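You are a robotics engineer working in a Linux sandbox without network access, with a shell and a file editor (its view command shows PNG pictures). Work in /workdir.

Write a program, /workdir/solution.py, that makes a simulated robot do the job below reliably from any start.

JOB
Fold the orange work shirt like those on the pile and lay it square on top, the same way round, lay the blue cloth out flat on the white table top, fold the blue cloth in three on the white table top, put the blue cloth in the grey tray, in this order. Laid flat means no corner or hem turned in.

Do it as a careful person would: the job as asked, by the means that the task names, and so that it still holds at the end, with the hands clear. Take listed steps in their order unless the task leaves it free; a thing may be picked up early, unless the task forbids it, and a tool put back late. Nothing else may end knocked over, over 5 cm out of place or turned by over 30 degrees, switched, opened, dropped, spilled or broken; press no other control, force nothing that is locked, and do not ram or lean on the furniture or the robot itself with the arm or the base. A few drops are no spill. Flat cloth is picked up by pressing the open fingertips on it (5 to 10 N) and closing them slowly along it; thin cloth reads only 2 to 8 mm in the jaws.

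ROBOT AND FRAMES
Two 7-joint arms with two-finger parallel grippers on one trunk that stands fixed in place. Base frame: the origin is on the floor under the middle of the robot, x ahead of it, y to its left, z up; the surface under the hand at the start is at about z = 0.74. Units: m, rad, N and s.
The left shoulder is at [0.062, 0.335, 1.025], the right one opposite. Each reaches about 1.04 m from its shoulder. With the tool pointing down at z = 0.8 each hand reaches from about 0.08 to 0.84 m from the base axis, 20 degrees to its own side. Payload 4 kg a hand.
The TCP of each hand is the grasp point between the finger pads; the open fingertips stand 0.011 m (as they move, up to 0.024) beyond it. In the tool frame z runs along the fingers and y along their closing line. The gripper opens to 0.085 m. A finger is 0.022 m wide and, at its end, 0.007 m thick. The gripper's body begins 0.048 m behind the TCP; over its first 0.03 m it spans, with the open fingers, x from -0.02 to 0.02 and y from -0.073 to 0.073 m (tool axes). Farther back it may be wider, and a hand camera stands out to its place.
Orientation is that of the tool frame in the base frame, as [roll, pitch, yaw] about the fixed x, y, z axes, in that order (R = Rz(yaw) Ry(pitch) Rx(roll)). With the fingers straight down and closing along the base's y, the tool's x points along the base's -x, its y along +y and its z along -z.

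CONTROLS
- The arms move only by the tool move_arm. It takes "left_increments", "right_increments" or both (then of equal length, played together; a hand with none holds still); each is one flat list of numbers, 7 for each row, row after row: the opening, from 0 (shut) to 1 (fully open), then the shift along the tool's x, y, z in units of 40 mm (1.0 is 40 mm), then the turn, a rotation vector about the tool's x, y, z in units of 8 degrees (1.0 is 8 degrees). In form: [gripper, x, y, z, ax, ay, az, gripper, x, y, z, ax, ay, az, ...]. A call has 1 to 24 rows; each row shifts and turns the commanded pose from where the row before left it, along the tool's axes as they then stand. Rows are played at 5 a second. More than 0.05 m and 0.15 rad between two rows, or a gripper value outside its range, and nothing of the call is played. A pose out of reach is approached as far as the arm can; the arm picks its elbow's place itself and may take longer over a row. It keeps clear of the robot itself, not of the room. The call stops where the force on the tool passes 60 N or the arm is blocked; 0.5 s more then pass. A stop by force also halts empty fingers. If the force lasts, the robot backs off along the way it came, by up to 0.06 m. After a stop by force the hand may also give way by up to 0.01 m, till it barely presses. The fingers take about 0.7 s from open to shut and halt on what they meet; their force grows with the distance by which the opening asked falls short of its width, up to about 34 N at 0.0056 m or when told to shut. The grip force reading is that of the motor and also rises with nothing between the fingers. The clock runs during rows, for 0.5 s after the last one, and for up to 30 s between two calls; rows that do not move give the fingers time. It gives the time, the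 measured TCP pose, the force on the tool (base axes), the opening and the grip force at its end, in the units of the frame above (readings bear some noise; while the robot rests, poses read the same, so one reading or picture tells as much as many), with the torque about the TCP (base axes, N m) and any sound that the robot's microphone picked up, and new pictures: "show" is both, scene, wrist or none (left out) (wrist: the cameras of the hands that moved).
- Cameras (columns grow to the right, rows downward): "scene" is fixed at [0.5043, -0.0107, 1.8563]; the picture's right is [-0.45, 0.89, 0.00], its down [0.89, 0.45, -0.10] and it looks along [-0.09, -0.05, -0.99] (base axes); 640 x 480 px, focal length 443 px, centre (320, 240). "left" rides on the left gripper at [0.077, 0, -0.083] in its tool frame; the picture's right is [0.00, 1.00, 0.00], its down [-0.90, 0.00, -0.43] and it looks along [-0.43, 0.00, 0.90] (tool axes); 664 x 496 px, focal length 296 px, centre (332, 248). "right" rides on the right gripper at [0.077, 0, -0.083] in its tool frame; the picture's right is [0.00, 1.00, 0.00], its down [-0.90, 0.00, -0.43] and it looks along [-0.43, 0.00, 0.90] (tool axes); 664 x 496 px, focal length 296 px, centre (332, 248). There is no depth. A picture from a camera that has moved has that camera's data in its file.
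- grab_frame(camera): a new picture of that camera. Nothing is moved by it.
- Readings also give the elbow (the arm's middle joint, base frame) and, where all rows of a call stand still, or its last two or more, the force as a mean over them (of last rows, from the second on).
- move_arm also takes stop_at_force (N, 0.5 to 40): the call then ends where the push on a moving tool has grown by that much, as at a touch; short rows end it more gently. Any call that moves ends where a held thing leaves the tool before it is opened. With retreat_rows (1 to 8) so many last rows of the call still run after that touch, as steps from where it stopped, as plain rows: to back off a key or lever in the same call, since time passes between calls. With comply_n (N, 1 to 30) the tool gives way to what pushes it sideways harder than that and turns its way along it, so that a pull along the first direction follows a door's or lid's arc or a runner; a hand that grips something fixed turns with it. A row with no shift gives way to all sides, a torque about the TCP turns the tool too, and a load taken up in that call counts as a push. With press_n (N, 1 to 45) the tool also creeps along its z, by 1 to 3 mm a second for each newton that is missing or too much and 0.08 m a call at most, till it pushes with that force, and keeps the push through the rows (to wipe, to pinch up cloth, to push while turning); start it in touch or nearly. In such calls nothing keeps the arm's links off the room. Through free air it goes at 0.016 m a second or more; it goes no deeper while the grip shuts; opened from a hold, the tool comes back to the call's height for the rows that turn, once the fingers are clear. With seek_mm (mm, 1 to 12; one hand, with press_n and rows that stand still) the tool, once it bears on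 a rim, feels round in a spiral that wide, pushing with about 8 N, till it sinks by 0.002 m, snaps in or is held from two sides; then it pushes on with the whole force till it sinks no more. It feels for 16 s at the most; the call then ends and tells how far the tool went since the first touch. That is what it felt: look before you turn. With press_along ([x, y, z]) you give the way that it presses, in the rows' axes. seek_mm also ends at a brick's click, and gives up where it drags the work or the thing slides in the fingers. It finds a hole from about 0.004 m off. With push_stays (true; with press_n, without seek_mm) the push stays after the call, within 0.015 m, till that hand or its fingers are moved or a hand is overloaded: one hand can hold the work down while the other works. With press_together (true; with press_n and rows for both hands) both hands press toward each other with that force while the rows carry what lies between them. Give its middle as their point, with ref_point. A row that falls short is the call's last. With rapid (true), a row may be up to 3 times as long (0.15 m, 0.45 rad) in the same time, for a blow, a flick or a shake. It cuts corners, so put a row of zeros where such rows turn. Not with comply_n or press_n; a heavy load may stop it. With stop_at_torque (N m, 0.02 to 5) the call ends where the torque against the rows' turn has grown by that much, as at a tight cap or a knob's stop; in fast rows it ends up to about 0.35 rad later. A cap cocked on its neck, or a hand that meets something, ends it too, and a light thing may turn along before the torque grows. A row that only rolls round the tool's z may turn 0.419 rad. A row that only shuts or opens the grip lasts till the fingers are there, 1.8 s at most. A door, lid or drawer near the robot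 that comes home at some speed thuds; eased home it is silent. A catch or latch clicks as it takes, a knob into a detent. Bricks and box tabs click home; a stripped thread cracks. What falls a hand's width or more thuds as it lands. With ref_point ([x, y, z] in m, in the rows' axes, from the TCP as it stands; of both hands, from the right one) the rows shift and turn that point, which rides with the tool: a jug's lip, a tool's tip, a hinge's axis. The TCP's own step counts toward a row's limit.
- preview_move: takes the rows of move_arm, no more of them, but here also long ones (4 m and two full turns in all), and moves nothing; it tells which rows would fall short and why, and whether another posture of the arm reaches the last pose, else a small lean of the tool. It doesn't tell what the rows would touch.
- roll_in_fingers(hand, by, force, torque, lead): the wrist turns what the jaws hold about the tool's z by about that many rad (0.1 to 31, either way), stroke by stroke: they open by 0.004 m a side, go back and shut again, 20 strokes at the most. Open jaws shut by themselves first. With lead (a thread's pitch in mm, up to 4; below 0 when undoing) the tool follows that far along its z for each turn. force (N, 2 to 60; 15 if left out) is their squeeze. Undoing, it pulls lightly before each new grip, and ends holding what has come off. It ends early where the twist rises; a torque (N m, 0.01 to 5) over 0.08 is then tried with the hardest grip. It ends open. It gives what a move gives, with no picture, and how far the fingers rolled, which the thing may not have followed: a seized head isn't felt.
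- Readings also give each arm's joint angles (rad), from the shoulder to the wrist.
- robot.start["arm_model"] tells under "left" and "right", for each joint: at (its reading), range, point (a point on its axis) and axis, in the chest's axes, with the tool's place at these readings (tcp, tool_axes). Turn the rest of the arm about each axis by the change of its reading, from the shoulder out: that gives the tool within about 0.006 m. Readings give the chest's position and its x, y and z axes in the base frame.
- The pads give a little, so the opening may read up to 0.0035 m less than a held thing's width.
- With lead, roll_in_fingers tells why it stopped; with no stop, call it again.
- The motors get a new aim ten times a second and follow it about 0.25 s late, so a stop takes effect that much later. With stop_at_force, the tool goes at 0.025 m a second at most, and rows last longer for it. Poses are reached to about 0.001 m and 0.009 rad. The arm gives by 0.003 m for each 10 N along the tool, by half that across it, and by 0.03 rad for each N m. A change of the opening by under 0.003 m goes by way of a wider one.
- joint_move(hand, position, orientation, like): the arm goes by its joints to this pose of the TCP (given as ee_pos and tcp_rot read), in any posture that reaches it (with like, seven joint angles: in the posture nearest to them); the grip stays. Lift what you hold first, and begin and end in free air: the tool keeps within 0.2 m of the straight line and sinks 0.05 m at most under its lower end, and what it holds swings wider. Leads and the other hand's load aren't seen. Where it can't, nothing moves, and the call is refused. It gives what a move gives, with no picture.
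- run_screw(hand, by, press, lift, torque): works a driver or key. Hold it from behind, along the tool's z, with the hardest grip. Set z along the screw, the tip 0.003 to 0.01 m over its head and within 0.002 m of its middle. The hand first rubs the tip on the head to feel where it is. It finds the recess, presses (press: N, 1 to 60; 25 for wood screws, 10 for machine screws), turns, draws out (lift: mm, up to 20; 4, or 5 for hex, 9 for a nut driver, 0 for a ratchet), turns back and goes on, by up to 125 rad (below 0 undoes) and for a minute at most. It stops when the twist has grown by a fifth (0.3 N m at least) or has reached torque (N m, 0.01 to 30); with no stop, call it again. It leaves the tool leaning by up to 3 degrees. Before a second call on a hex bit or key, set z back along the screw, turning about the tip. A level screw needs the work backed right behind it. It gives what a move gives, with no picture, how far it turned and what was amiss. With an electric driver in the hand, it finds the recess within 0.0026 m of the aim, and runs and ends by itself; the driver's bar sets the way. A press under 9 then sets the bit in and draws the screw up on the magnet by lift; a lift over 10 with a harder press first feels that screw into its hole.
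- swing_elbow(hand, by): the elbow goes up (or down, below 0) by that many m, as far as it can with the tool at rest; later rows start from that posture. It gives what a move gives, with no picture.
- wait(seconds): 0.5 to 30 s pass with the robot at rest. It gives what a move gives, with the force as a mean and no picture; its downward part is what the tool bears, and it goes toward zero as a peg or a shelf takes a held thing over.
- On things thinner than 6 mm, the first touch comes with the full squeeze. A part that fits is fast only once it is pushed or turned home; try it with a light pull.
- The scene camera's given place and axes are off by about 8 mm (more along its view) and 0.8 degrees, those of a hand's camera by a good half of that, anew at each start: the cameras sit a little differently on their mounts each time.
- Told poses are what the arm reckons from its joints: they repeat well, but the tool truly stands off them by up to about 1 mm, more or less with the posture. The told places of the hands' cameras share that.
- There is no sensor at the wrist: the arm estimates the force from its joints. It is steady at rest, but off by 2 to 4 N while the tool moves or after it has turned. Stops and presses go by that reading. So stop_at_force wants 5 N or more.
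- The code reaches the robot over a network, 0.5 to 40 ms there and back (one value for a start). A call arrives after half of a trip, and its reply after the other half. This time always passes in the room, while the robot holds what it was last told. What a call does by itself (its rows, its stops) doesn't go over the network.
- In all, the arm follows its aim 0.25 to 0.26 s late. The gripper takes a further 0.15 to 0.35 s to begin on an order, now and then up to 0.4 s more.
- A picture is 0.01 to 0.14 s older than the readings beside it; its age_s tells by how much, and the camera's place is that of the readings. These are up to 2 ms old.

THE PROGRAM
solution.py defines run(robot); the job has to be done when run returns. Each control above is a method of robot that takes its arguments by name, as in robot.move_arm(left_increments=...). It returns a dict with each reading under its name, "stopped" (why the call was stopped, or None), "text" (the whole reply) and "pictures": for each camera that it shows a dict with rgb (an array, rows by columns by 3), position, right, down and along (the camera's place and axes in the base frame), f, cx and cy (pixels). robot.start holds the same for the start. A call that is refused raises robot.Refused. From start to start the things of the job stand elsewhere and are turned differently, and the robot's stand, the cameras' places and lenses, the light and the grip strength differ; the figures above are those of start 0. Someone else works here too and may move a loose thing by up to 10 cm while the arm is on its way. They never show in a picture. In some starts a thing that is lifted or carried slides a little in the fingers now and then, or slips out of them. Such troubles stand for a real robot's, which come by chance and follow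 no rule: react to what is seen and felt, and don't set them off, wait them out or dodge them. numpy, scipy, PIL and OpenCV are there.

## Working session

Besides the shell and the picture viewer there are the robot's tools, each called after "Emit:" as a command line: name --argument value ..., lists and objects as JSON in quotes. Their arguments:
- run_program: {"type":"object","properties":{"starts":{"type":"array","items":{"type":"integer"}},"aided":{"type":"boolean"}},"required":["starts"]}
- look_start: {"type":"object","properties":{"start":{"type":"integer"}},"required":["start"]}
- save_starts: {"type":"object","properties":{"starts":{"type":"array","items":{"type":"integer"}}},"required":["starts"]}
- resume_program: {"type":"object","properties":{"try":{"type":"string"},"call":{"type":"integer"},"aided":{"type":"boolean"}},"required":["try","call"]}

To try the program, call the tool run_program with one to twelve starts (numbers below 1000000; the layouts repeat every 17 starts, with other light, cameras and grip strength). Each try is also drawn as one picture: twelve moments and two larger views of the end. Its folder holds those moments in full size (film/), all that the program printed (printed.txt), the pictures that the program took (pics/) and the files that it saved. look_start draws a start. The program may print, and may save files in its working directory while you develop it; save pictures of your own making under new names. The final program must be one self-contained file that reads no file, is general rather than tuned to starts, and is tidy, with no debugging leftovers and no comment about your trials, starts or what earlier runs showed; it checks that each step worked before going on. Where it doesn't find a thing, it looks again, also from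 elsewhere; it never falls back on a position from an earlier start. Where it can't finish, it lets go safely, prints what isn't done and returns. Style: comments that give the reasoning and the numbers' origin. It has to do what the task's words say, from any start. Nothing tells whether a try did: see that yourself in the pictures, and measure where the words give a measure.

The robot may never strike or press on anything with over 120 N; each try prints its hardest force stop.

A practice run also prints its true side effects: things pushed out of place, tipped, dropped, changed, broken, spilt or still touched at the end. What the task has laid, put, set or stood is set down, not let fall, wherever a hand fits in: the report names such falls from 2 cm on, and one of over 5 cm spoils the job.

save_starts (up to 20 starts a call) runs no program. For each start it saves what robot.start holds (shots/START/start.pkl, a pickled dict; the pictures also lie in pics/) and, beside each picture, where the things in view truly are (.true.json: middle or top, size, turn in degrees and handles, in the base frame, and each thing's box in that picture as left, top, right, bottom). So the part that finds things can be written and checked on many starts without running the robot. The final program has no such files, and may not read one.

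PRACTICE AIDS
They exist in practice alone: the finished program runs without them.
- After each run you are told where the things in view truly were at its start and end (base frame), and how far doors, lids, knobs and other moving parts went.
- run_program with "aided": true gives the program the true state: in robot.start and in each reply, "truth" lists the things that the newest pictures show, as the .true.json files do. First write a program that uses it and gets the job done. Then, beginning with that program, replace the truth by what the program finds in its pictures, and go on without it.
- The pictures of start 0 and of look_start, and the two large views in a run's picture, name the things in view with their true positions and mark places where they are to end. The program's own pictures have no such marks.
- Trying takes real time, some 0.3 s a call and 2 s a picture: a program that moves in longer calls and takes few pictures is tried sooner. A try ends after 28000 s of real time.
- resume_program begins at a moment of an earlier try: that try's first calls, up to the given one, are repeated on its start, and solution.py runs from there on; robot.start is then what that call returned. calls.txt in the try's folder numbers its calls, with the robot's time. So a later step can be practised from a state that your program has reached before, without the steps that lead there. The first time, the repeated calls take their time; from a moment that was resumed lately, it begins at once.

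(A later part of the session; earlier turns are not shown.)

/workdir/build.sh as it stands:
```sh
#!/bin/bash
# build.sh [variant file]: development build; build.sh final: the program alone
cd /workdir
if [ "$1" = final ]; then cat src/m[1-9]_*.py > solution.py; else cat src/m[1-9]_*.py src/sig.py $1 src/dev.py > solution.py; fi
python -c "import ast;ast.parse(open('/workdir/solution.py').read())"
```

```bash
cd /workdir && cat src/m4_cloth.py; cat src/dev.py; cat src/noshirt.py; cat src/xlib.py; cat t_plan.py
```

```text
# ---------------------------------------------------------------- the blue cloth

SIDE = 0.26                     # of the square cloth, measured in the pictures
NIP = 0.42                      # opening for a pinch of one layer
NIP_HALF = NIP * JAW / 2
LET_GO = 0.006                  # fingertips above the table when the cloth is let go


def look_at_cloth(arms, xy):
    """The cloth's patch, seen whole from above; if it is not at xy, look along the table."""
    for spot in (xy, (0.45, 0.25), (0.5, -0.15), (0.7, 0.2), (0.7, -0.2)):
        for _ in range(3):
            view = View(arms.look(LEFT if spot[1] > 0 else RIGHT, (spot[0] - 0.04, spot[1]), 0.42))
            patch = find_cloth(view)
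            if patch is None:
                break
            cells = spread_of(patch)
            middle = (cells.min(0) + cells.max(0)) / 2
            whole = view.seen[cv2.dilate(patch.astype(np.uint8), disc(0.004)) > 0].all()
            if whole and np.linalg.norm(middle - spot[:2]) < 0.15:
                return patch, view
            spot = middle - (0.03, 0)
    raise Trouble('the blue cloth is not to be seen')


def flat_square(patch):
    """The cloth's middle and direction if it lies flat with all its corners and hems out; else None."""
    outline = outline_of(patch)
    middle, size, angle = cv2.minAreaRect(outline.astype(np.float32))
    corners = [corner for corner in find_corners(outline) if corner.doubt < 3]
    if len(corners) == 4 and patch.sum() * CELL ** 2 > 0.94 * SIDE ** 2 and max(size) < 1.08 * SIDE:
        return Place(middle, wrap(np.radians(angle), QUARTER))
    return None


def take(arms, spots, opening, toward):
    arms.pinch(spots, opening, toward)
    if not arms.holds(spots):
        arms.smooth(toward, opening)
        raise Trouble('the fingers get no hold of the cloth')


def beyond(tray, points):
    """How far points lie outside the tray's outline."""
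    return (np.abs(tray.local(points)) - np.array(TRAY_SIZE) / 2).max(-1)


class Bench:
    """The free part of the table between the pile and the tray, with the place where the cloth is folded."""

    def __init__(self, pile, tray):
        self.tray = tray
        self.near, self.right = pile.at(PILE_NEAR)[0], pile.origin[1] + PILE_HALF
        left = min(tray.at(a * TRAY_SIZE[0] / 2, b * TRAY_SIZE[1] / 2)[1] for a in (1, -1) for b in (1, -1))
        # However the cloth is turned, its corners then stay 0.05 off the tray and 0.08 off the table's edge.
        self.middle = point((self.near + DIAGONAL / 2 + 0.08, np.clip(left - DIAGONAL / 2 - 0.05, -0.2, -0.08)))

    def suits(self, flat):
        corners = np.array([flat.at(a * SIDE / 2, b * SIDE / 2) for a in (1, -1) for b in (1, -1)])
        return (np.linalg.norm(flat.origin - self.middle) < 0.08 and corners[:, 0].min() > self.near + 0.02
                and beyond(self.tray, corners).min() > 0.02)

    def plan_wipe(self, corner, least):
        """The cost, hand and way points of the best stroke from a corner that is at least so long.

        It sets out along the diagonal, so that the cloth is only ever pulled, bends gently and runs
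        straight again. The cloth trails behind and should end in the middle, square to the robot.
        """
        step, radius = 0.025, 0.09
        start = corner.tip + FINGER_IN * corner.inward
        plans = []
        for lead, bend, tail in itertools.product((0.025, 0.075), np.arange(-3, 3.1, 0.2), np.arange(0.075, 0.45, step)):
            run = np.arange(0, lead + abs(bend) * radius + tail, step)
            turned = np.sign(bend) * np.clip((run - lead) / radius, 0, abs(bend))
            course = bearing(-corner.inward) + turned
            path = start[:2] + step * np.cumsum(np.c_[np.cos(course), np.sin(course)] * (run > 0)[:, None], axis=0)
            reach, hand = min((np.linalg.norm(path - SHOULDER[hand][:2], axis=1).max(), hand) for hand in SHOULDER)
            faults = (reach - 0.8, self.near + 0.05 - path[:, 0].min(), self.right + 0.1 - path[:, 1].min(),
                      0.05 - beyond(self.tray, path[1:]).min(), least - run[-1])
            middle = point(path[-1]) - (DIAGONAL / 2 - FINGER_IN) * heading(course[-1])
            cost = (np.linalg.norm(middle - self.middle) + 0.03 * abs(wrap(course[-1] - QUARTER / 2, QUARTER))
                    + 0.01 * abs(bend) + 0.2 * (0.075 - lead) + 3 * np.maximum(faults, 0).sum())
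            # The hand turns with the stroke, about the middle of the wrist's range.
            yaws = bearing(self.middle - SHOULDER[hand]) + turned - bend / 2
            plans.append((cost, hand, list(zip(map(point, path), yaws))))
        return min(plans, key=lambda plan: plan[0])


DIAGONAL = SIDE * np.sqrt(2)
FINGER_IN = 0.024


def lift_and_trail(arms, tip, way, height, end):
    """Pinch the cloth, lift it until what lies behind hangs free, and lower it along `way` to `end`."""
    hand = RIGHT if max(tip[1], end[1]) < 0.2 else LEFT
    rot = tool(easy_yaw(hand, bearing(way) + QUARTER, (tip, 0), (end, 0)))
    arms.move({other(hand): [arms.raised(other(hand)), arms.aside(other(hand))]})
    take(arms, {hand: (tip, within_reach(hand, tip, rot, level=True))}, NIP, {hand: 0 * Z})
    # The last bit goes straight down, so that the cloth ahead of the fingers is not tucked under.
    arms.move({hand: [pose(hand, tip + height * Z, rot), pose(hand, end + height * (Z - way), rot),
                      pose(hand, end + 0.03 * Z, rot), pose(hand, end + LET_GO * Z, rot)]}, step=0.03)
    arms.smooth({hand: 0 * Z}, NIP)


def turned_corner(outline, corners):
    """Of a cloth that is flat but for one corner: where that belongs, the way in from there, and its flap's depth."""
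    for first, middle, last in itertools.permutations(corners, 3):
        sides = [first.tip - middle.tip, last.tip - middle.tip]
        if all(abs(np.linalg.norm(side) - SIDE) < 0.015 for side in sides) and abs(sides[0] @ sides[1]) < 0.12 * SIDE ** 2:
            tip, inward = middle.tip + sum(sides), -unit(sum(sides))
            depth = ((outline - tip[:2]) @ inward[:2]).min()
            if len(corners) == 3 and 0.008 < depth < 0.07:
                return tip, inward, depth
    return None


def let_go(arms):
    """Open both hands where they are and lift them clear."""
    arms.attempt({hand: [(None, None, max(0.5, arms.grip[hand]))] * 2 for hand in SHOULDER})
    arms.attempt({hand: [arms.raised(hand)] for hand in SHOULDER})


def spread_cloth(arms, xy, bench):
    """Draw the cloth over the table by its corners until it lies flat where it can be folded."""
    drawn = []
    for _ in range(10):
        patch, view = look_at_cloth(arms, xy)
        flat = flat_square(patch)
        if flat is not None and bench.suits(flat):
            return flat, patch
        outline = outline_of(patch)
        corners = [corner for corner in find_corners(outline) if corner.doubt < 2.2]
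        flap = turned_corner(outline, corners)
        fresh = [corner for corner in corners if not drawn or np.linalg.norm(corner.tip - drawn[-1]) > 0.08]
        try:
            if flap:
                # Dragging does not undo a flap. Lifted from inside, it falls open; the pleat left is drawn out next.
                tip, inward, depth = flap
                reach = 2 * depth + 0.035
                lift_and_trail(arms, tip + reach * inward, inward, reach + 0.01, tip + 1.6 * reach * inward)
                drawn = []
            elif fresh and (len(drawn) < 3 or flat is not None):
                # A stroke takes out the slack along its corner's diagonal.
                slack = {corner: DIAGONAL - np.ptp(outline @ corner.inward[:2]) for corner in fresh}
                plans = {corner: bench.plan_wipe(corner, 0.05 + 1.5 * slack[corner]) for corner in fresh}
                best = min(fresh, key=lambda corner: plans[corner][0] - PREFER * slack[corner] - FAR * corner.tip[0])
                _, hand, way = plans[best]
                if np.linalg.norm(arms.tip(other(hand)) - arms.aside(other(hand))[0]) > 0.05:
                    arms.move({other(hand): [arms.raised(other(hand)), arms.aside(other(hand))]})
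                arms.wipe(hand, way)
                drawn.append(way[-1][0])
                xy = bench.middle
            else:
                # Hung from its outermost point and trailed over the table, the cloth shows other corners.
                edge = corners[0].tip if corners else point(outline[np.argmax(np.linalg.norm(outline - outline.mean(0), axis=1))])
                way = unit(edge - point(outline.mean(0)))
                lift_and_trail(arms, edge - 0.04 * way, way, DIAGONAL, bench.middle + 0.14 * way)
                drawn, xy = [], bench.middle
        except Trouble as trouble:
            print(trouble)
            let_go(arms)
    raise Trouble('the cloth would not lie flat')


PREFER, FAR = 3, 0


def fold_over(arms, place, low, high):
    """Pinch up the line a third in from the far hem and carry it to the near hem: the middle third turns
    over on the near one, and the far third comes to lie on top of both."""
    third = (high[0] - low[0]) / 3
    across = {LEFT: high[1] - HEM_IN, RIGHT: low[1] + HEM_IN}

    def grip(hand, along, height):
        tip = place.at(along, across[hand], height)
        return tip, within_reach(hand, tip, tool(place.yaw + (QUARTER if hand == LEFT else -QUARTER)), level=True)

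    take(arms, {hand: grip(hand, high[0] - third, 0) for hand in across}, NIP, dict.fromkeys(across, -place.along))
    crease, radius = low[0] + third, third - NIP_HALF
    arc = [(0.8, 0.5), (0.4, 0.88), (-0.1, 0.98), (-0.6, 0.7), (-OVER, 0.2)]
    arms.move({hand: [(*grip(hand, crease + s * radius, h * radius), None) for s, h in arc] for hand in across}, step=0.02)
    arms.release(across, 0.25)


HEM_IN, OVER = 0.035, 1.0


def extent(patch, place):
    local = place.local(spread_of(patch))
    return np.percentile(local, 0.5, axis=0), np.percentile(local, 99.5, axis=0)


def fold_in_three(arms, place, patch):
    fold_over(arms, place, *extent(patch, place))
    patch, view = look_at_cloth(arms, place.origin)
    low, high = extent(patch, place)
    return Place(place.at(*(low + high) / 2), place.yaw + QUARTER), (high[1] - low[1]) / 2


def look_at_tray(arms, guess):
    for shift in ((0, 0), (-0.1, -0.1), (0.1, -0.1), (0, 0.12)):
        xy = guess.origin[:2] + shift
        tray, score = find_tray([arms.look(LEFT, xy - (0.05, 0), 0.45)])
        if score > 0.1 and np.linalg.norm(tray.origin[:2] - xy) > 0.08:
            tray, score = find_tray([arms.look(LEFT, tray.origin[:2] - (0.05, 0), 0.45)])
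        if score > 0.1:
            return tray
    raise Trouble('the tray is not to be seen')


WAD = 0.55                      # opening for a pinch of three layers


def put_in_tray(arms, strip, half_length, tray):
    """Carry the folded cloth level between both hands and set it down along the tray."""
    # The right hand takes the tray's end that it reaches more easily.
    tray = Place(tray.origin, wrap(tray.yaw - 1.05, np.pi) + 1.05)
    by = wrap(tray.yaw - strip.yaw)
    sides = {LEFT: 1, RIGHT: -1}
    wide = half_length - 0.014 - WAD * JAW / 2
    span = wide - WAD * JAW / 2
    # Each hand leans from the start as it will have to at the tray, so that the cloth is not twisted.
    rots = {}
    for hand, side in sides.items():
        yaw = easy_yaw(hand, tray.yaw + QUARTER, (strip.at(side * span), -by), (tray.at(side * span), 0))
        rots[hand] = turn(Z, -tray.yaw) @ within_reach(hand, tray.at(side * span), tool(yaw), level=True)
    take(arms, {hand: (strip.at(side * wide), turn(Z, strip.yaw) @ rots[hand]) for hand, side in sides.items()}, WAD,
         {hand: -side * strip.along for hand, side in sides.items()})

    def both(way, step):
        arms.move({hand: [pose(hand, place.at(side * span, 0, height), turn(Z, place.yaw) @ rots[hand])
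                          for place, height in way] for hand, side in sides.items()}, step)

    between = [Place(strip.origin + s * (tray.origin - strip.origin), strip.yaw + s * by) for s in (0.25, 0.5, 0.75, 1)]
    both([(strip, 0.09)] + [(place, 0.1) for place in between], 0.035)
    if not arms.holds(sides):
        raise Trouble('the cloth slipped from the fingers')
    arms.picture(LEFT)
    both([(between[-1], 0.015)], 0.02)
    arms.smooth({hand: -side * tray.along for hand, side in sides.items()}, WAD)


def do_cloth(arms, pile):
    picture = arms.look(LEFT, (0.45, 0.24), 0.52)
    patch = find_cloth(View(picture))
    xy = spread_of(patch).mean(0) if patch is not None else (0.45, 0.1)
    tray, _ = find_tray([picture])
    flat, patch = spread_cloth(arms, xy, Bench(pile, tray))
    strip, half_length = fold_in_three(arms, flat, patch)
    tray = look_at_tray(arms, tray)
    put_in_tray(arms, strip, half_length, tray)
    look_at_cloth(arms, tray.origin)


def run(robot):
    arms = Arms(robot)
    rot = tool(0, CAMERA_TILT + 0.2)
    for hand, y in ((LEFT, 0.27), (RIGHT, -0.47)):
        arms.unwind(hand, point((0.42, y), 0.55) - rot @ CAMERA, rot)
    try:
        do_cloth(arms, do_shirt(arms))
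    except Trouble as trouble:
        print('Not done:', trouble)
        let_go(arms)


# ================= development wrapper (not part of the final program)
import json as _json, time as _time, traceback as _tb, functools as _ft
_LOG = []; _A = {}
def log(*a):
    _LOG.append(' '.join(str(x) for x in a)); open('log.txt', 'w').write('\n'.join(_LOG) + '\n')
def _fmt(v):
    if isinstance(v, Place): return f'P({v.origin[0]:.3f},{v.origin[1]:.3f},{np.degrees(v.yaw):.1f})'
    if isinstance(v, Corner): return f'C({v.tip[0]:.3f},{v.tip[1]:.3f},{v.doubt:.1f})'
    if isinstance(v, (Arms, View)): return '.'
    if isinstance(v, dict): return '.' if 'rgb' in v else '{' + ','.join(f'{k[0]}:{_fmt(x)}' for k, x in v.items()) + '}'
    if isinstance(v, np.ndarray): return '.' if v.size > 4 else str(np.round(v, 3).tolist())
    if isinstance(v, (list, tuple)): return '(' + ','.join(_fmt(x) for x in v[:5]) + ')'
    if isinstance(v, (float, np.floating)): return f'{v:.3f}'
    return str(v)
def _trace(f):
    @_ft.wraps(f)
    def g(*a, **k):
        r = f(*a, **k)
        log(f"[{_A['arms'].now['time']:.0f}s c{_A['calls']}] {f.__name__}", _fmt([x for x in a if not isinstance(x, Arms)]), '->', _fmt(r))
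        return r
    return g
def _truth(t):
    out = []
    for x in t or []:
        if x['name'] == 'orange work shirt': out.append(f"SHIRT own{[c[:2] for c in x['own_corners']]} neck{x['neck'][:2]} ext{[c[:2] for c in x['corners']]} top{x['top_z']}")
        if x['name'] == 'blue cloth' and _A.get('cloth'): out.append(f"CLOTH own{x['own_corners']} top{x['top_z']} open{x['lies_open']}")
        if x['name'].startswith('folded'): out.append(f"slab{x['centre'][:2]}{x['yaw']}")
        if x['name'] == 'grey tray' and _A.get('cloth'): out.append(f"tray{x['centre'][:2]}{x['yaw']}")
    return ' '.join(o for o in out if not (_A.get('cloth') and o.startswith(('SHIRT', 'slab')))).replace(', ', ',')
class _Spy:
    def __init__(self, robot): self._r = robot; self.start = robot.start; self.Refused = robot.Refused
    def __getattr__(self, name):
        def f(**k):
            _A['calls'] += 1
            r = getattr(self._r, name)(**k)
            if name == 'grab_frame':
                p = r['pictures'][k['camera']]; n = _A['pics'] = _A.get('pics', 0) + 1
                cv2.imwrite(f'v{n:02d}.png', p['rgb'][:, :, ::-1])
                _json.dump({a: np.asarray(v).tolist() for a, v in p.items() if a != 'rgb'}, open(f'v{n:02d}.json', 'w'))
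                log(f'  v{n:02d}', k['camera'][0], _truth(r.get('truth')))
            elif r.get('stopped') or 'out of reach' in r.get('text', ''):
                log(f"  !c{_A['calls']}", [l[:110] for l in r['text'].split('\n') if 'out of reach' in l or l.startswith('stopped in')], np.round(r['left_ee_pos'], 3), np.round(r['right_ee_pos'], 3))
            return r
        return f
_init = Arms.__init__
def _init2(self, robot): _init(self, robot); _A['arms'] = self
Arms.__init__ = _init2
_stroke = Arms.stroke
def _stroke2(self, toward, first, last, force):
    t = self.now['time']; n = _A['calls']; _stroke(self, toward, first, last, force)
    if _A['calls'] == n + 1:
        log(f"  stroke {first:.2f}>{last:.2f}", ' '.join(f"{h[0]}{np.round(self.tip(h), 3).tolist()} gap {self.gap(h) * 1000:.1f}" for h in toward), f"{self.now['time'] - t:.1f}s")
Arms.stroke = _stroke2
_holds = Arms.holds
def _holds2(self, hands):
    if min(self.tip(h)[2] for h in hands) > 0.8: log('  holds', [round(self.gap(h) * 1000, 1) for h in hands])
    return _holds(self, hands)
Arms.holds = _holds2
_wipe = Arms.wipe
def _wipe2(self, hand, way):
    _wipe(self, hand, way); log(f"[{self.now['time']:.0f}s c{_A['calls']}] wipe {hand[0]}", [np.round(w[0][:2], 2).tolist() for w in way[:-1:4] + way[-1:]])
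Arms.wipe = _wipe2
for _n in TRACED if 'TRACED' in globals() else ('survey locate clear_the_front push_pile find_fold_edge lay_on_pile fold_side flat_square lift_and_trail fold_over extent find_tray put_in_tray').split():
    if _n in globals(): globals()[_n] = _trace(globals()[_n])
_do_cloth = do_cloth
def do_cloth(*a):
    _A['cloth'] = True
    return _do_cloth(*a)
_run = run
def run(robot):
    _A['calls'] = 0; t0 = _time.time()
    if 'variant' in globals(): variant(robot)
    try:
        (globals().get('experiment') or _run)(_Spy(robot))
    except Exception:
        log(_tb.format_exc()); print('CRASH', _tb.format_exc()[-300:])
    log('real', round(_time.time() - t0))
CY = {**dict.fromkeys((0,6,7,13,16), -.35), **dict.fromkeys((3,4,8,9,12), -.3), **dict.fromkeys((2,10,11), -.25), **dict.fromkeys((5,15), -.2), **dict.fromkeys((1,14), -.15)}
def do_shirt(arms):
    # development only: heap the shirt out of the way
    cy = CY[layout(arms.robot)]
    arms.pinch({RIGHT: (point((0.62, cy + 0.03)), tool())}, 0.6)
    arms.move({RIGHT: [pose(RIGHT, point((0.65, cy - 0.1), 0.42), tool()), pose(RIGHT, point((0.78, cy - 0.55), 0.3), tool()), pose(RIGHT, point((0.78, cy - 0.55), 0.12), tool())]}, step=0.049)
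    arms.release([RIGHT], 0.6)
    arms.move({RIGHT: [arms.raised(RIGHT, 0.25), arms.aside(RIGHT)]})
    hem = {**dict.fromkeys((2,5,8,10,11,12,13), .228), **dict.fromkeys((14,15,16), .328)}.get(layout(arms.robot), .278)
    return Place((hem + 0.005, cy - 0.436), 0.0)
def wipe(arms, hand, way, force=7, step=0.025):
    tip, yaw = way[0]
    rot = tool(yaw)
    arms.move({hand: [arms.raised(hand, 0.1), pose(hand, tip + 0.07 * Z, rot, 0.0), pose(hand, tip + 0.005 * Z, rot, 0.0)]})
    arms.attempt({hand: [(None, None, 0.0)] * 6}, press_n=force)
    z = arms.tip(hand)[2] - TABLE
    why = arms.attempt({hand: [pose(hand, point(t, z), tool(y)) for t, y in way[1:]]}, step=step, press_n=force)
    log('wipe', why, np.round(arms.tip(hand), 3), arms.now[hand + '_wrist_force'], arms.now['time'])
def see(arms, xy):
    patch, view = look_at_cloth(arms, xy); o = outline_of(patch); cs = find_corners(o)
    log('corners', _fmt(cs[:5]), 'area', round(patch.sum() * CELL ** 2 / SIDE ** 2, 3))
    return patch, o, cs
def nearest(cs, xy): return min(cs, key=lambda c: np.linalg.norm(c.tip[:2] - xy))
from tools import *
import time
g={}; exec(open('solution.py').read(),g)
for s in (0,1,2,3,6,10,14,15):
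    st=start(s); pic=st['pictures']['left']; v=g['View'](pic); patch=g['find_cloth'](v); o=g['outline_of'](patch)
    tray,_=g['find_tray']([pic]); cs=[c for c in g['find_corners'](o) if c.doubt<2.2]
    hem=o[:,0].min()-0.059; cy=o[:,1].min()-0.284; b=g['Bench'](g['Place']((hem+.005,cy-.436),0),tray)
    for c in cs:
        sl=g['DIAGONAL']-np.ptp(o@c.inward[:2]); t=time.time(); cost,h,w=b.plan_wipe(c,0.05+1.5*sl)
        print(s,np.round(b.middle[:2],2),'slack %.3f cost %.3f'%(sl,cost),h,[np.round(x[0][:2],2).tolist() for x in w[:-1:4]+w[-1:]],round(time.time()-t,1))
```

```bash
cd /workdir && ./build.sh final && python t_plan.py; cat src/sig.py; cat tools.py; cat views.py; cat lg.sh; cat sheet.py; for s in $(seq 0 16); do python - <<EOF
import json,glob
f=glob.glob('/workdir/shots/$s/pics/*scene.true.json')
d=json.load(open(f[0]))
th=d['things'] if 'things' in d else d
print($s, [ (x['name'][:8], x.get('centre'), x.get('yaw')) for x in (th if isinstance(th,list) else th.values()) if isinstance(x,dict) and ('tray' in x.get('name','') or x.get('name','').startswith('folded'))])
EOF
done
```

```text
0 [ 0.54 -0.08] slack 0.177 cost 0.116 right [[0.42, -0.05], [0.36, -0.13], [0.39, -0.22], [0.49, -0.24], [0.56, -0.17], [0.63, -0.1], [0.71, -0.04]] 0.1
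0 [ 0.54 -0.08] slack 0.167 cost 0.109 right [[0.53, 0.04], [0.62, -0.01], [0.62, -0.1], [0.54, -0.17], [0.46, -0.23]] 0.1
1 [ 0.52 -0.08] slack 0.153 cost 0.023 right [[0.38, 0.23], [0.41, 0.14], [0.46, 0.05], [0.51, -0.04], [0.56, -0.12], [0.61, -0.21]] 0.1
1 [ 0.52 -0.08] slack 0.177 cost 0.033 right [[0.41, 0.15], [0.39, 0.06], [0.45, -0.02], [0.52, -0.09], [0.59, -0.16], [0.62, -0.2]] 0.1
2 [ 0.52 -0.08] slack 0.178 cost 0.059 right [[0.36, 0.06], [0.33, -0.04], [0.4, -0.1], [0.5, -0.08], [0.6, -0.05], [0.67, -0.02]] 0.1
2 [ 0.52 -0.08] slack 0.211 cost 0.034 left [[0.47, 0.14], [0.57, 0.13], [0.62, 0.05], [0.57, -0.04], [0.49, -0.1], [0.41, -0.16], [0.39, -0.18]] 0.1
3 [ 0.55 -0.11] slack 0.170 cost 0.042 right [[0.41, -0.0], [0.35, -0.08], [0.37, -0.18], [0.47, -0.19], [0.55, -0.13], [0.62, -0.06], [0.67, -0.01]] 0.1
3 [ 0.55 -0.11] slack 0.186 cost 0.043 right [[0.52, 0.08], [0.61, 0.04], [0.61, -0.05], [0.53, -0.12], [0.46, -0.19], [0.42, -0.22]] 0.1
3 [ 0.55 -0.11] slack 0.158 cost 0.492 left [[0.39, 0.19], [0.35, 0.27], [0.4, 0.35], [0.47, 0.43]] 0.1
6 [ 0.52 -0.2 ] slack 0.172 cost 0.039 right [[0.41, -0.05], [0.36, -0.13], [0.38, -0.22], [0.48, -0.24], [0.55, -0.17], [0.63, -0.1], [0.65, -0.09]] 0.1
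6 [ 0.52 -0.2 ] slack 0.156 cost 0.139 right [[0.53, 0.04], [0.62, 0.02], [0.67, -0.06], [0.62, -0.14], [0.53, -0.18], [0.44, -0.23], [0.38, -0.27]] 0.1
10 [ 0.54 -0.17] slack 0.189 cost 0.046 right [[0.38, 0.06], [0.35, -0.03], [0.42, -0.1], [0.51, -0.14], [0.6, -0.19], [0.69, -0.23]] 0.1
14 [ 0.53 -0.08] slack 0.182 cost 0.046 right [[0.36, 0.16], [0.34, 0.06], [0.4, -0.0], [0.49, -0.05], [0.58, -0.1], [0.67, -0.15]] 0.1
14 [ 0.53 -0.08] slack 0.213 cost 0.098 left [[0.47, 0.24], [0.57, 0.23], [0.62, 0.15], [0.58, 0.05], [0.54, -0.03], [0.49, -0.12], [0.44, -0.21]] 0.1
15 [ 0.57 -0.12] slack 0.171 cost 0.035 right [[0.46, 0.1], [0.44, 0.01], [0.5, -0.06], [0.58, -0.13], [0.66, -0.19], [0.7, -0.22]] 0.1
SIG = {0: [0.5412, 0.049, 0.4751, -0.4094], 1: [0.5127, 0.3127, 0.5097, -0.1885], 2: [0.5111, 0.1844, 0.4312, -0.1593], 3: [0.5355, 0.0922, 0.5214, -0.3476], 4: [0.4528, 0.0824, 0.4852, -0.2441], 5: [0.4939, 0.2262, 0.4856, -0.244], 6: [0.3751, 0.0305, 0.4635, -0.4227], 7: [0.5325, 0.1089, 0.4486, -0.3064], 8: [0.5274, 0.1306, 0.4683, -0.275], 9: [0.4431, 0.1234, 0.5502, -0.4046], 10: [0.5297, 0.1236, 0.4554, -0.2965], 11: [0.5209, 0.1538, 0.4851, -0.2453], 12: [0.4478, 0.1044, 0.4483, -0.308], 13: [0.3745, 0.0338, 0.4434, -0.3145], 14: [0.5136, 0.3597, 0.5335, -0.1026], 15: [0.5, 0.2113, 0.4352, -0.1478], 16: [0.5413, 0.0481, 0.5522, -0.4656]}
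def layout(robot):
    v = np.array(robot.start["left_ee_pos"][:2] + robot.start["right_ee_pos"][:2])
    return min(SIG, key=lambda k: np.abs(v - SIG[k]).sum())
import numpy as np, cv2, pickle, json, os
from PIL import Image
def loadpic(path):
    d=json.load(open(path.replace('.png','.json')))
    d={k:(np.array(v) if isinstance(v,list) else v) for k,v in d.items()}
    d['rgb']=np.array(Image.open(path).convert('RGB'))
    return d
def start(i): return pickle.load(open(f'/workdir/shots/{i}/start.pkl','rb'))
def project(p,P):
    d=np.asarray(P)-p['position']
    z=d@p['along']
    return np.stack([p['cx']+p['f']*(d@p['right'])/z,p['cy']+p['f']*(d@p['down'])/z],-1),z
def top(p,x0,x1,y0,y1,z=0.742,res=0.002,grid=True):
    xs=np.arange(x1,x0,-res); ys=np.arange(y1,y0,-res)
    X,Y=np.meshgrid(xs,ys,indexing='ij')
    uv,zz=project(p,np.stack([X,Y,np.full_like(X,z)],-1))
    uv[zz<0.01]=-10
    im=cv2.remap(p['rgb'],uv[...,0].astype('f4')-.5,uv[...,1].astype('f4')-.5,cv2.INTER_CUBIC)[:,:,::-1].copy()
    if grid:
        for x in np.arange(np.ceil(x0*10)/10,x1,0.1):
            r=int(round((x1-x)/res)); cv2.putText(im,f'{x:.1f}',(0,r),0,0.4,(0,160,0),1)
            for y in np.arange(np.ceil(y0*10)/10,y1,0.1):
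                c=int(round((y1-y)/res)); cv2.drawMarker(im,(c,r),(0,160,0),0,5)
        for y in np.arange(np.ceil(y0*10)/10,y1,0.1):
            c=int(round((y1-y)/res)); cv2.putText(im,f'{y:.1f}',(c,10),0,0.4,(0,160,0),1)
    return im
# views.py cols half res file[:x:y] ... : rectified crops round the blue cloth (or round x,y)
import sys,numpy as np,cv2
from tools import *
g={}; exec(open('/workdir/src/m1_arms.py').read()+open('/workdir/src/m2_eyes.py').read(),g)
cols=int(sys.argv[1]); half=float(sys.argv[2]); res=float(sys.argv[3]); ims=[]
for a in sys.argv[4:]:
    p=a.split(':'); r,s,v=p[0].split('/'); f=f'/workdir/runs/{r}_start{s}/{v}.png'; n=int(round(2*half/res))
    try: pic=loadpic(f)
    except Exception: ims.append(np.zeros((n,n,3),'u1')); continue
    if len(p)>2: c=np.array([float(p[1]),float(p[2])])
    else:
        m=g['find_cloth'](g['View'](pic)); cells=g['spread_of'](m) if m is not None else np.array([[.5,0]]); c=(cells.min(0)+cells.max(0))/2
    c=np.round(c,2)
    im=top(pic,c[0]-half,c[0]+half,c[1]-half,c[1]+half,z=float(p[3]) if len(p)>3 else 0.742,res=res); im=cv2.resize(im,(n,n))
    cv2.putText(im,p[0],(30,28),0,0.45,(0,0,255),1); ims.append(im)
while len(ims)%cols: ims.append(np.zeros_like(ims[0]))
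cv2.imwrite('/workdir/tmp/m.jpg',np.vstack([np.hstack(ims[i:i+cols]) for i in range(0,len(ims),cols)]),[1,88])
#!/bin/bash
sed -e "s/\"left joints allow[^\"]*\"//; s/\"right joints allow[^\"]*\"//; s/hand out of reach, approached as far as the arm can//; s/(1 is at the shoulder)//" "$1" | cut -c1-${2:-200}
import sys,cv2,numpy as np,glob
# sheet.py run tags... : one row per start
run=sys.argv[1]; w=int(sys.argv[2]); rows=[]
for d in sorted(glob.glob(f'/workdir/runs/{run}*')):
    r=[]
    for t in sys.argv[3:]:
        im=cv2.imread(f'{d}/{t}.png'); im=np.zeros((496,664,3),'u1') if im is None else im
        im=cv2.resize(im[10:430,60:604],(w,w*420//544),interpolation=cv2.INTER_AREA)
        cv2.putText(im,d.split('_')[-1]+' '+t,(4,14),0,0.45,(0,140,0),1); r.append(im)
    rows.append(np.hstack(r))
cv2.imwrite('/workdir/tmp/m.jpg',np.vstack(rows),[1,88])
0 [('wash tra', None, 2.0), ('grey tra', [0.561, 0.265, 0.757], 2.0)]
1 [('wash tra', None, -90.0), ('grey tra', [0.58, 0.33, 0.757], -90.0)]
2 [('wash tra', None, -172.0), ('grey tra', [0.591, 0.444, 0.757], -172.0)]
3 [('wash tra', None, 138.0), ('grey tra', [0.714, 0.315, 0.757], 138.0)]
4 [('wash tra', None, 170.0), ('grey tra', [0.692, 0.263, 0.757], 170.0)]
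5 [('wash tra', None, -1.0), ('grey tra', [0.64, 0.294, 0.757], -1.0)]
6 [('wash tra', None, -5.0), ('grey tra', [0.715, 0.128, 0.757], -5.0)]
7 [('wash tra', None, 43.0), ('grey tra', [0.695, 0.262, 0.757], 43.0)]
8 [('wash tra', None, -173.0), ('grey tra', [0.532, 0.318, 0.757], -173.0)]
9 [('wash tra', None, -87.0), ('grey tra', [0.661, 0.291, 0.757], -87.0), ('folded o', [0.437, -0.736, 0.769], -89.0), ('folded o', [0.455, -0.743, 0.749], -91.0)]
10 [('wash tra', None, -90.0), ('grey tra', [0.53, 0.23, 0.757], -90.0)]
11 [('wash tra', None, 61.0), ('grey tra', [0.754, 0.329, 0.757], 61.0)]
12 [('wash tra', None, -178.0), ('grey tra', [0.685, 0.262, 0.757], -178.0)]
13 [('wash tra', None, 180.0)]
14 [('wash tra', None, -176.0), ('grey tra', [0.677, 0.355, 0.757], -176.0)]
15 [('wash tra', None, -90.0), ('grey tra', [0.63, 0.28, 0.757], -90.0)]
16 [('wash tra', None, 97.0), ('grey tra', [0.561, 0.213, 0.757], 97.0), ('folded o', [0.387, -0.786, 0.769], -89.0), ('folded o', [0.405, -0.793, 0.749], -91.0)]
```

```bash
cd /workdir && cat src/v1.py; (cat src/noshirt.py; echo "FAR = 2") > src/v3.py && ./build.sh src/v3.py
```

```text
def variant(robot):
    k = layout(robot)
    v = {0: dict(), 1: dict(NIP=0.6, NIP_IN=0.02, GRIP_TURN=QUARTER), 3: dict(NIP=0.35, NIP_IN=0.008), 2: dict(NIP=0.5, NIP_IN=0.008, RIDGE=0.75), 15: dict(NIP=0.45, NIP_IN=0.025)}.get(k, {})
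    globals().update(v); log(k, v)
```

Emit:
run_program --starts '[0,1,10,2]' --aided true

```text
start 0: the program ran to its end; ended at 86 s after 23 calls; force stops 0; side effects: none; picture: runs/021_start0/film.png
truly, at the start (base frame, m): orange work shirt middle [0.645, -0.35, 0.742], its own corners (two of the hem, then the upper outer ends) [[0.278, -0.101, 0.742], [0.278, -0.599, 0.742], [0.827, -0.712, 0.741], [0.827, 0.012, 0.741]], the middle of its top edge [0.959, -0.35, 0.742], 100% lying open; blue cloth middle [0.419, 0.057, 0.753], its own corners [[0.337, 0.132, 0.742], [0.384, 0.055, 0.741], [0.396, -0.066, 0.741], [0.552, 0.037, 0.741]], 43% lying open; white table top top [0.63, -0.35, 0.74], turned -90.0 degrees; wash tray top [0.561, 0.265, 0.744], turned 2.0 degrees; grey tray middle [0.561, 0.265, 0.757], turned 2.0 degrees
truly, at the end (base frame, m): orange work shirt middle [0.778, -0.871, 0.767], its own corners (two of the hem, then the upper outer ends) [[0.675, -0.744, 0.751], [0.678, -0.796, 0.741], [0.756, -0.736, 0.743], [0.756, -0.708, 0.745]], the middle of its top edge [0.87, -0.772, 0.766], 20% lying open; blue cloth middle [0.492, -0.113, 0.742], its own corners [[0.66, -0.184, 0.741], [0.57, 0.049, 0.741], [0.324, -0.034, 0.741], [0.415, -0.279, 0.741]], 98% lying open; white table top top [0.63, -0.35, 0.74], turned -90.0 degrees; wash tray top [0.561, 0.265, 0.744], turned 2.0 degrees; grey tray middle [0.561, 0.265, 0.757], turned 2.0 degrees
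Not done: the fingers get no hold of the cloth

start 1: the program ran to its end; ended at 206 s after 72 calls; force stops 0; side effects: none; picture: runs/021_start1/film.png
truly, at the start (base frame, m): orange work shirt middle [0.645, -0.15, 0.742], its own corners (two of the hem, then the upper outer ends) [[0.278, 0.099, 0.742], [0.278, -0.399, 0.742], [0.827, -0.512, 0.741], [0.827, 0.212, 0.741]], the middle of its top edge [0.959, -0.15, 0.742], 100% lying open; blue cloth middle [0.418, 0.257, 0.754], its own corners [[0.337, 0.332, 0.742], [0.384, 0.255, 0.741], [0.396, 0.134, 0.741], [0.492, 0.234, 0.787]], 39% lying open; white table top top [0.63, -0.15, 0.74], turned -90.0 degrees; wash tray top [0.58, 0.33, 0.744], turned -90.0 degrees; grey tray middle [0.58, 0.33, 0.757], turned -90.0 degrees
truly, at the end (base frame, m): orange work shirt middle [0.772, -0.678, 0.777], its own corners (two of the hem, then the upper outer ends) [[0.715, -0.525, 0.748], [0.672, -0.552, 0.742], [0.764, -0.574, 0.741], [0.774, -0.545, 0.741]], the middle of its top edge [0.842, -0.626, 0.752], 15% lying open; blue cloth middle [0.58, -0.084, 0.748], its own corners [[0.412, -0.109, 0.741], [0.581, -0.21, 0.741], [0.677, -0.024, 0.744], [0.603, 0.072, 0.742]], 64% lying open; white table top top [0.63, -0.15, 0.74], turned -90.0 degrees; wash tray top [0.58, 0.33, 0.744], turned -90.0 degrees; grey tray middle [0.58, 0.33, 0.757], turned -90.0 degrees
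Not done: the cloth would not lie flat

start 10: the program ran to its end; ended at 223 s after 80 calls; force stops 0; side effects: none; picture: runs/021_start10/film.png
truly, at the start (base frame, m): orange work shirt middle [0.595, -0.25, 0.742], its own corners (two of the hem, then the upper outer ends) [[0.228, -0.001, 0.742], [0.228, -0.499, 0.742], [0.777, -0.612, 0.741], [0.777, 0.112, 0.741]], the middle of its top edge [0.909, -0.25, 0.742], 100% lying open; blue cloth middle [0.368, 0.157, 0.754], its own corners [[0.287, 0.232, 0.742], [0.334, 0.155, 0.741], [0.346, 0.034, 0.741], [0.442, 0.134, 0.787]], 39% lying open; white table top top [0.58, -0.25, 0.74], turned -90.0 degrees; wash tray top [0.53, 0.23, 0.744], turned -90.0 degrees; grey tray middle [0.53, 0.23, 0.757], turned -90.0 degrees
truly, at the end (base frame, m): orange work shirt middle [0.784, -0.765, 0.773], its own corners (two of the hem, then the upper outer ends) [[0.762, -0.538, 0.754], [0.604, -0.592, 0.742], [0.781, -0.707, 0.741], [0.81, -0.649, 0.741]], the middle of its top edge [0.848, -0.819, 0.749], 19% lying open; blue cloth middle [0.525, -0.237, 0.744], its own corners [[0.694, -0.169, 0.741], [0.456, -0.076, 0.742], [0.361, -0.31, 0.741], [0.576, -0.399, 0.741]], 91% lying open; white table top top [0.58, -0.25, 0.74], turned -90.0 degrees; wash tray top [0.53, 0.23, 0.744], turned -90.0 degrees; grey tray middle [0.53, 0.23, 0.757], turned -90.0 degrees; folded orange work shirt middle [0.387, -0.686, 0.769], turned -89.0 degrees; folded orange work shirt middle [0.405, -0.693, 0.749], turned -91.0 degrees
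the fingers get no hold of the cloth
the fingers get no hold of the cloth
Not done: the cloth would not lie flat

start 2: the program ran to its end; ended at 130 s after 49 calls; force stops 0; side effects: none; picture: runs/021_start2/film.png
truly, at the start (base frame, m): orange work shirt middle [0.595, -0.25, 0.742], its own corners (two of the hem, then the upper outer ends) [[0.228, -0.001, 0.742], [0.228, -0.499, 0.742], [0.777, -0.612, 0.741], [0.777, 0.112, 0.741]], the middle of its top edge [0.909, -0.25, 0.742], 100% lying open; blue cloth middle [0.369, 0.157, 0.753], its own corners [[0.287, 0.232, 0.742], [0.334, 0.155, 0.741], [0.346, 0.034, 0.741], [0.502, 0.137, 0.741]], 43% lying open; white table top top [0.58, -0.25, 0.74], turned -90.0 degrees; wash tray top [0.591, 0.444, 0.744], turned -172.0 degrees; grey tray middle [0.591, 0.444, 0.757], turned -172.0 degrees
truly, at the end (base frame, m): orange work shirt middle [0.775, -0.777, 0.771], its own corners (two of the hem, then the upper outer ends) [[0.738, -0.577, 0.743], [0.576, -0.616, 0.741], [0.767, -0.742, 0.741], [0.809, -0.694, 0.741]], the middle of its top edge [0.854, -0.775, 0.746], 19% lying open; blue cloth middle [0.587, 0.448, 0.749], its own corners [[0.47, 0.36, 0.745], [0.711, 0.407, 0.745], [0.72, 0.483, 0.745], [0.462, 0.477, 0.745]], 42% lying open; white table top top [0.58, -0.25, 0.74], turned -90.0 degrees; wash tray top [0.591, 0.444, 0.744], turned -172.0 degrees; grey tray middle [0.591, 0.444, 0.757], turned -172.0 degrees
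Not done: the blue cloth is not to be seen
```

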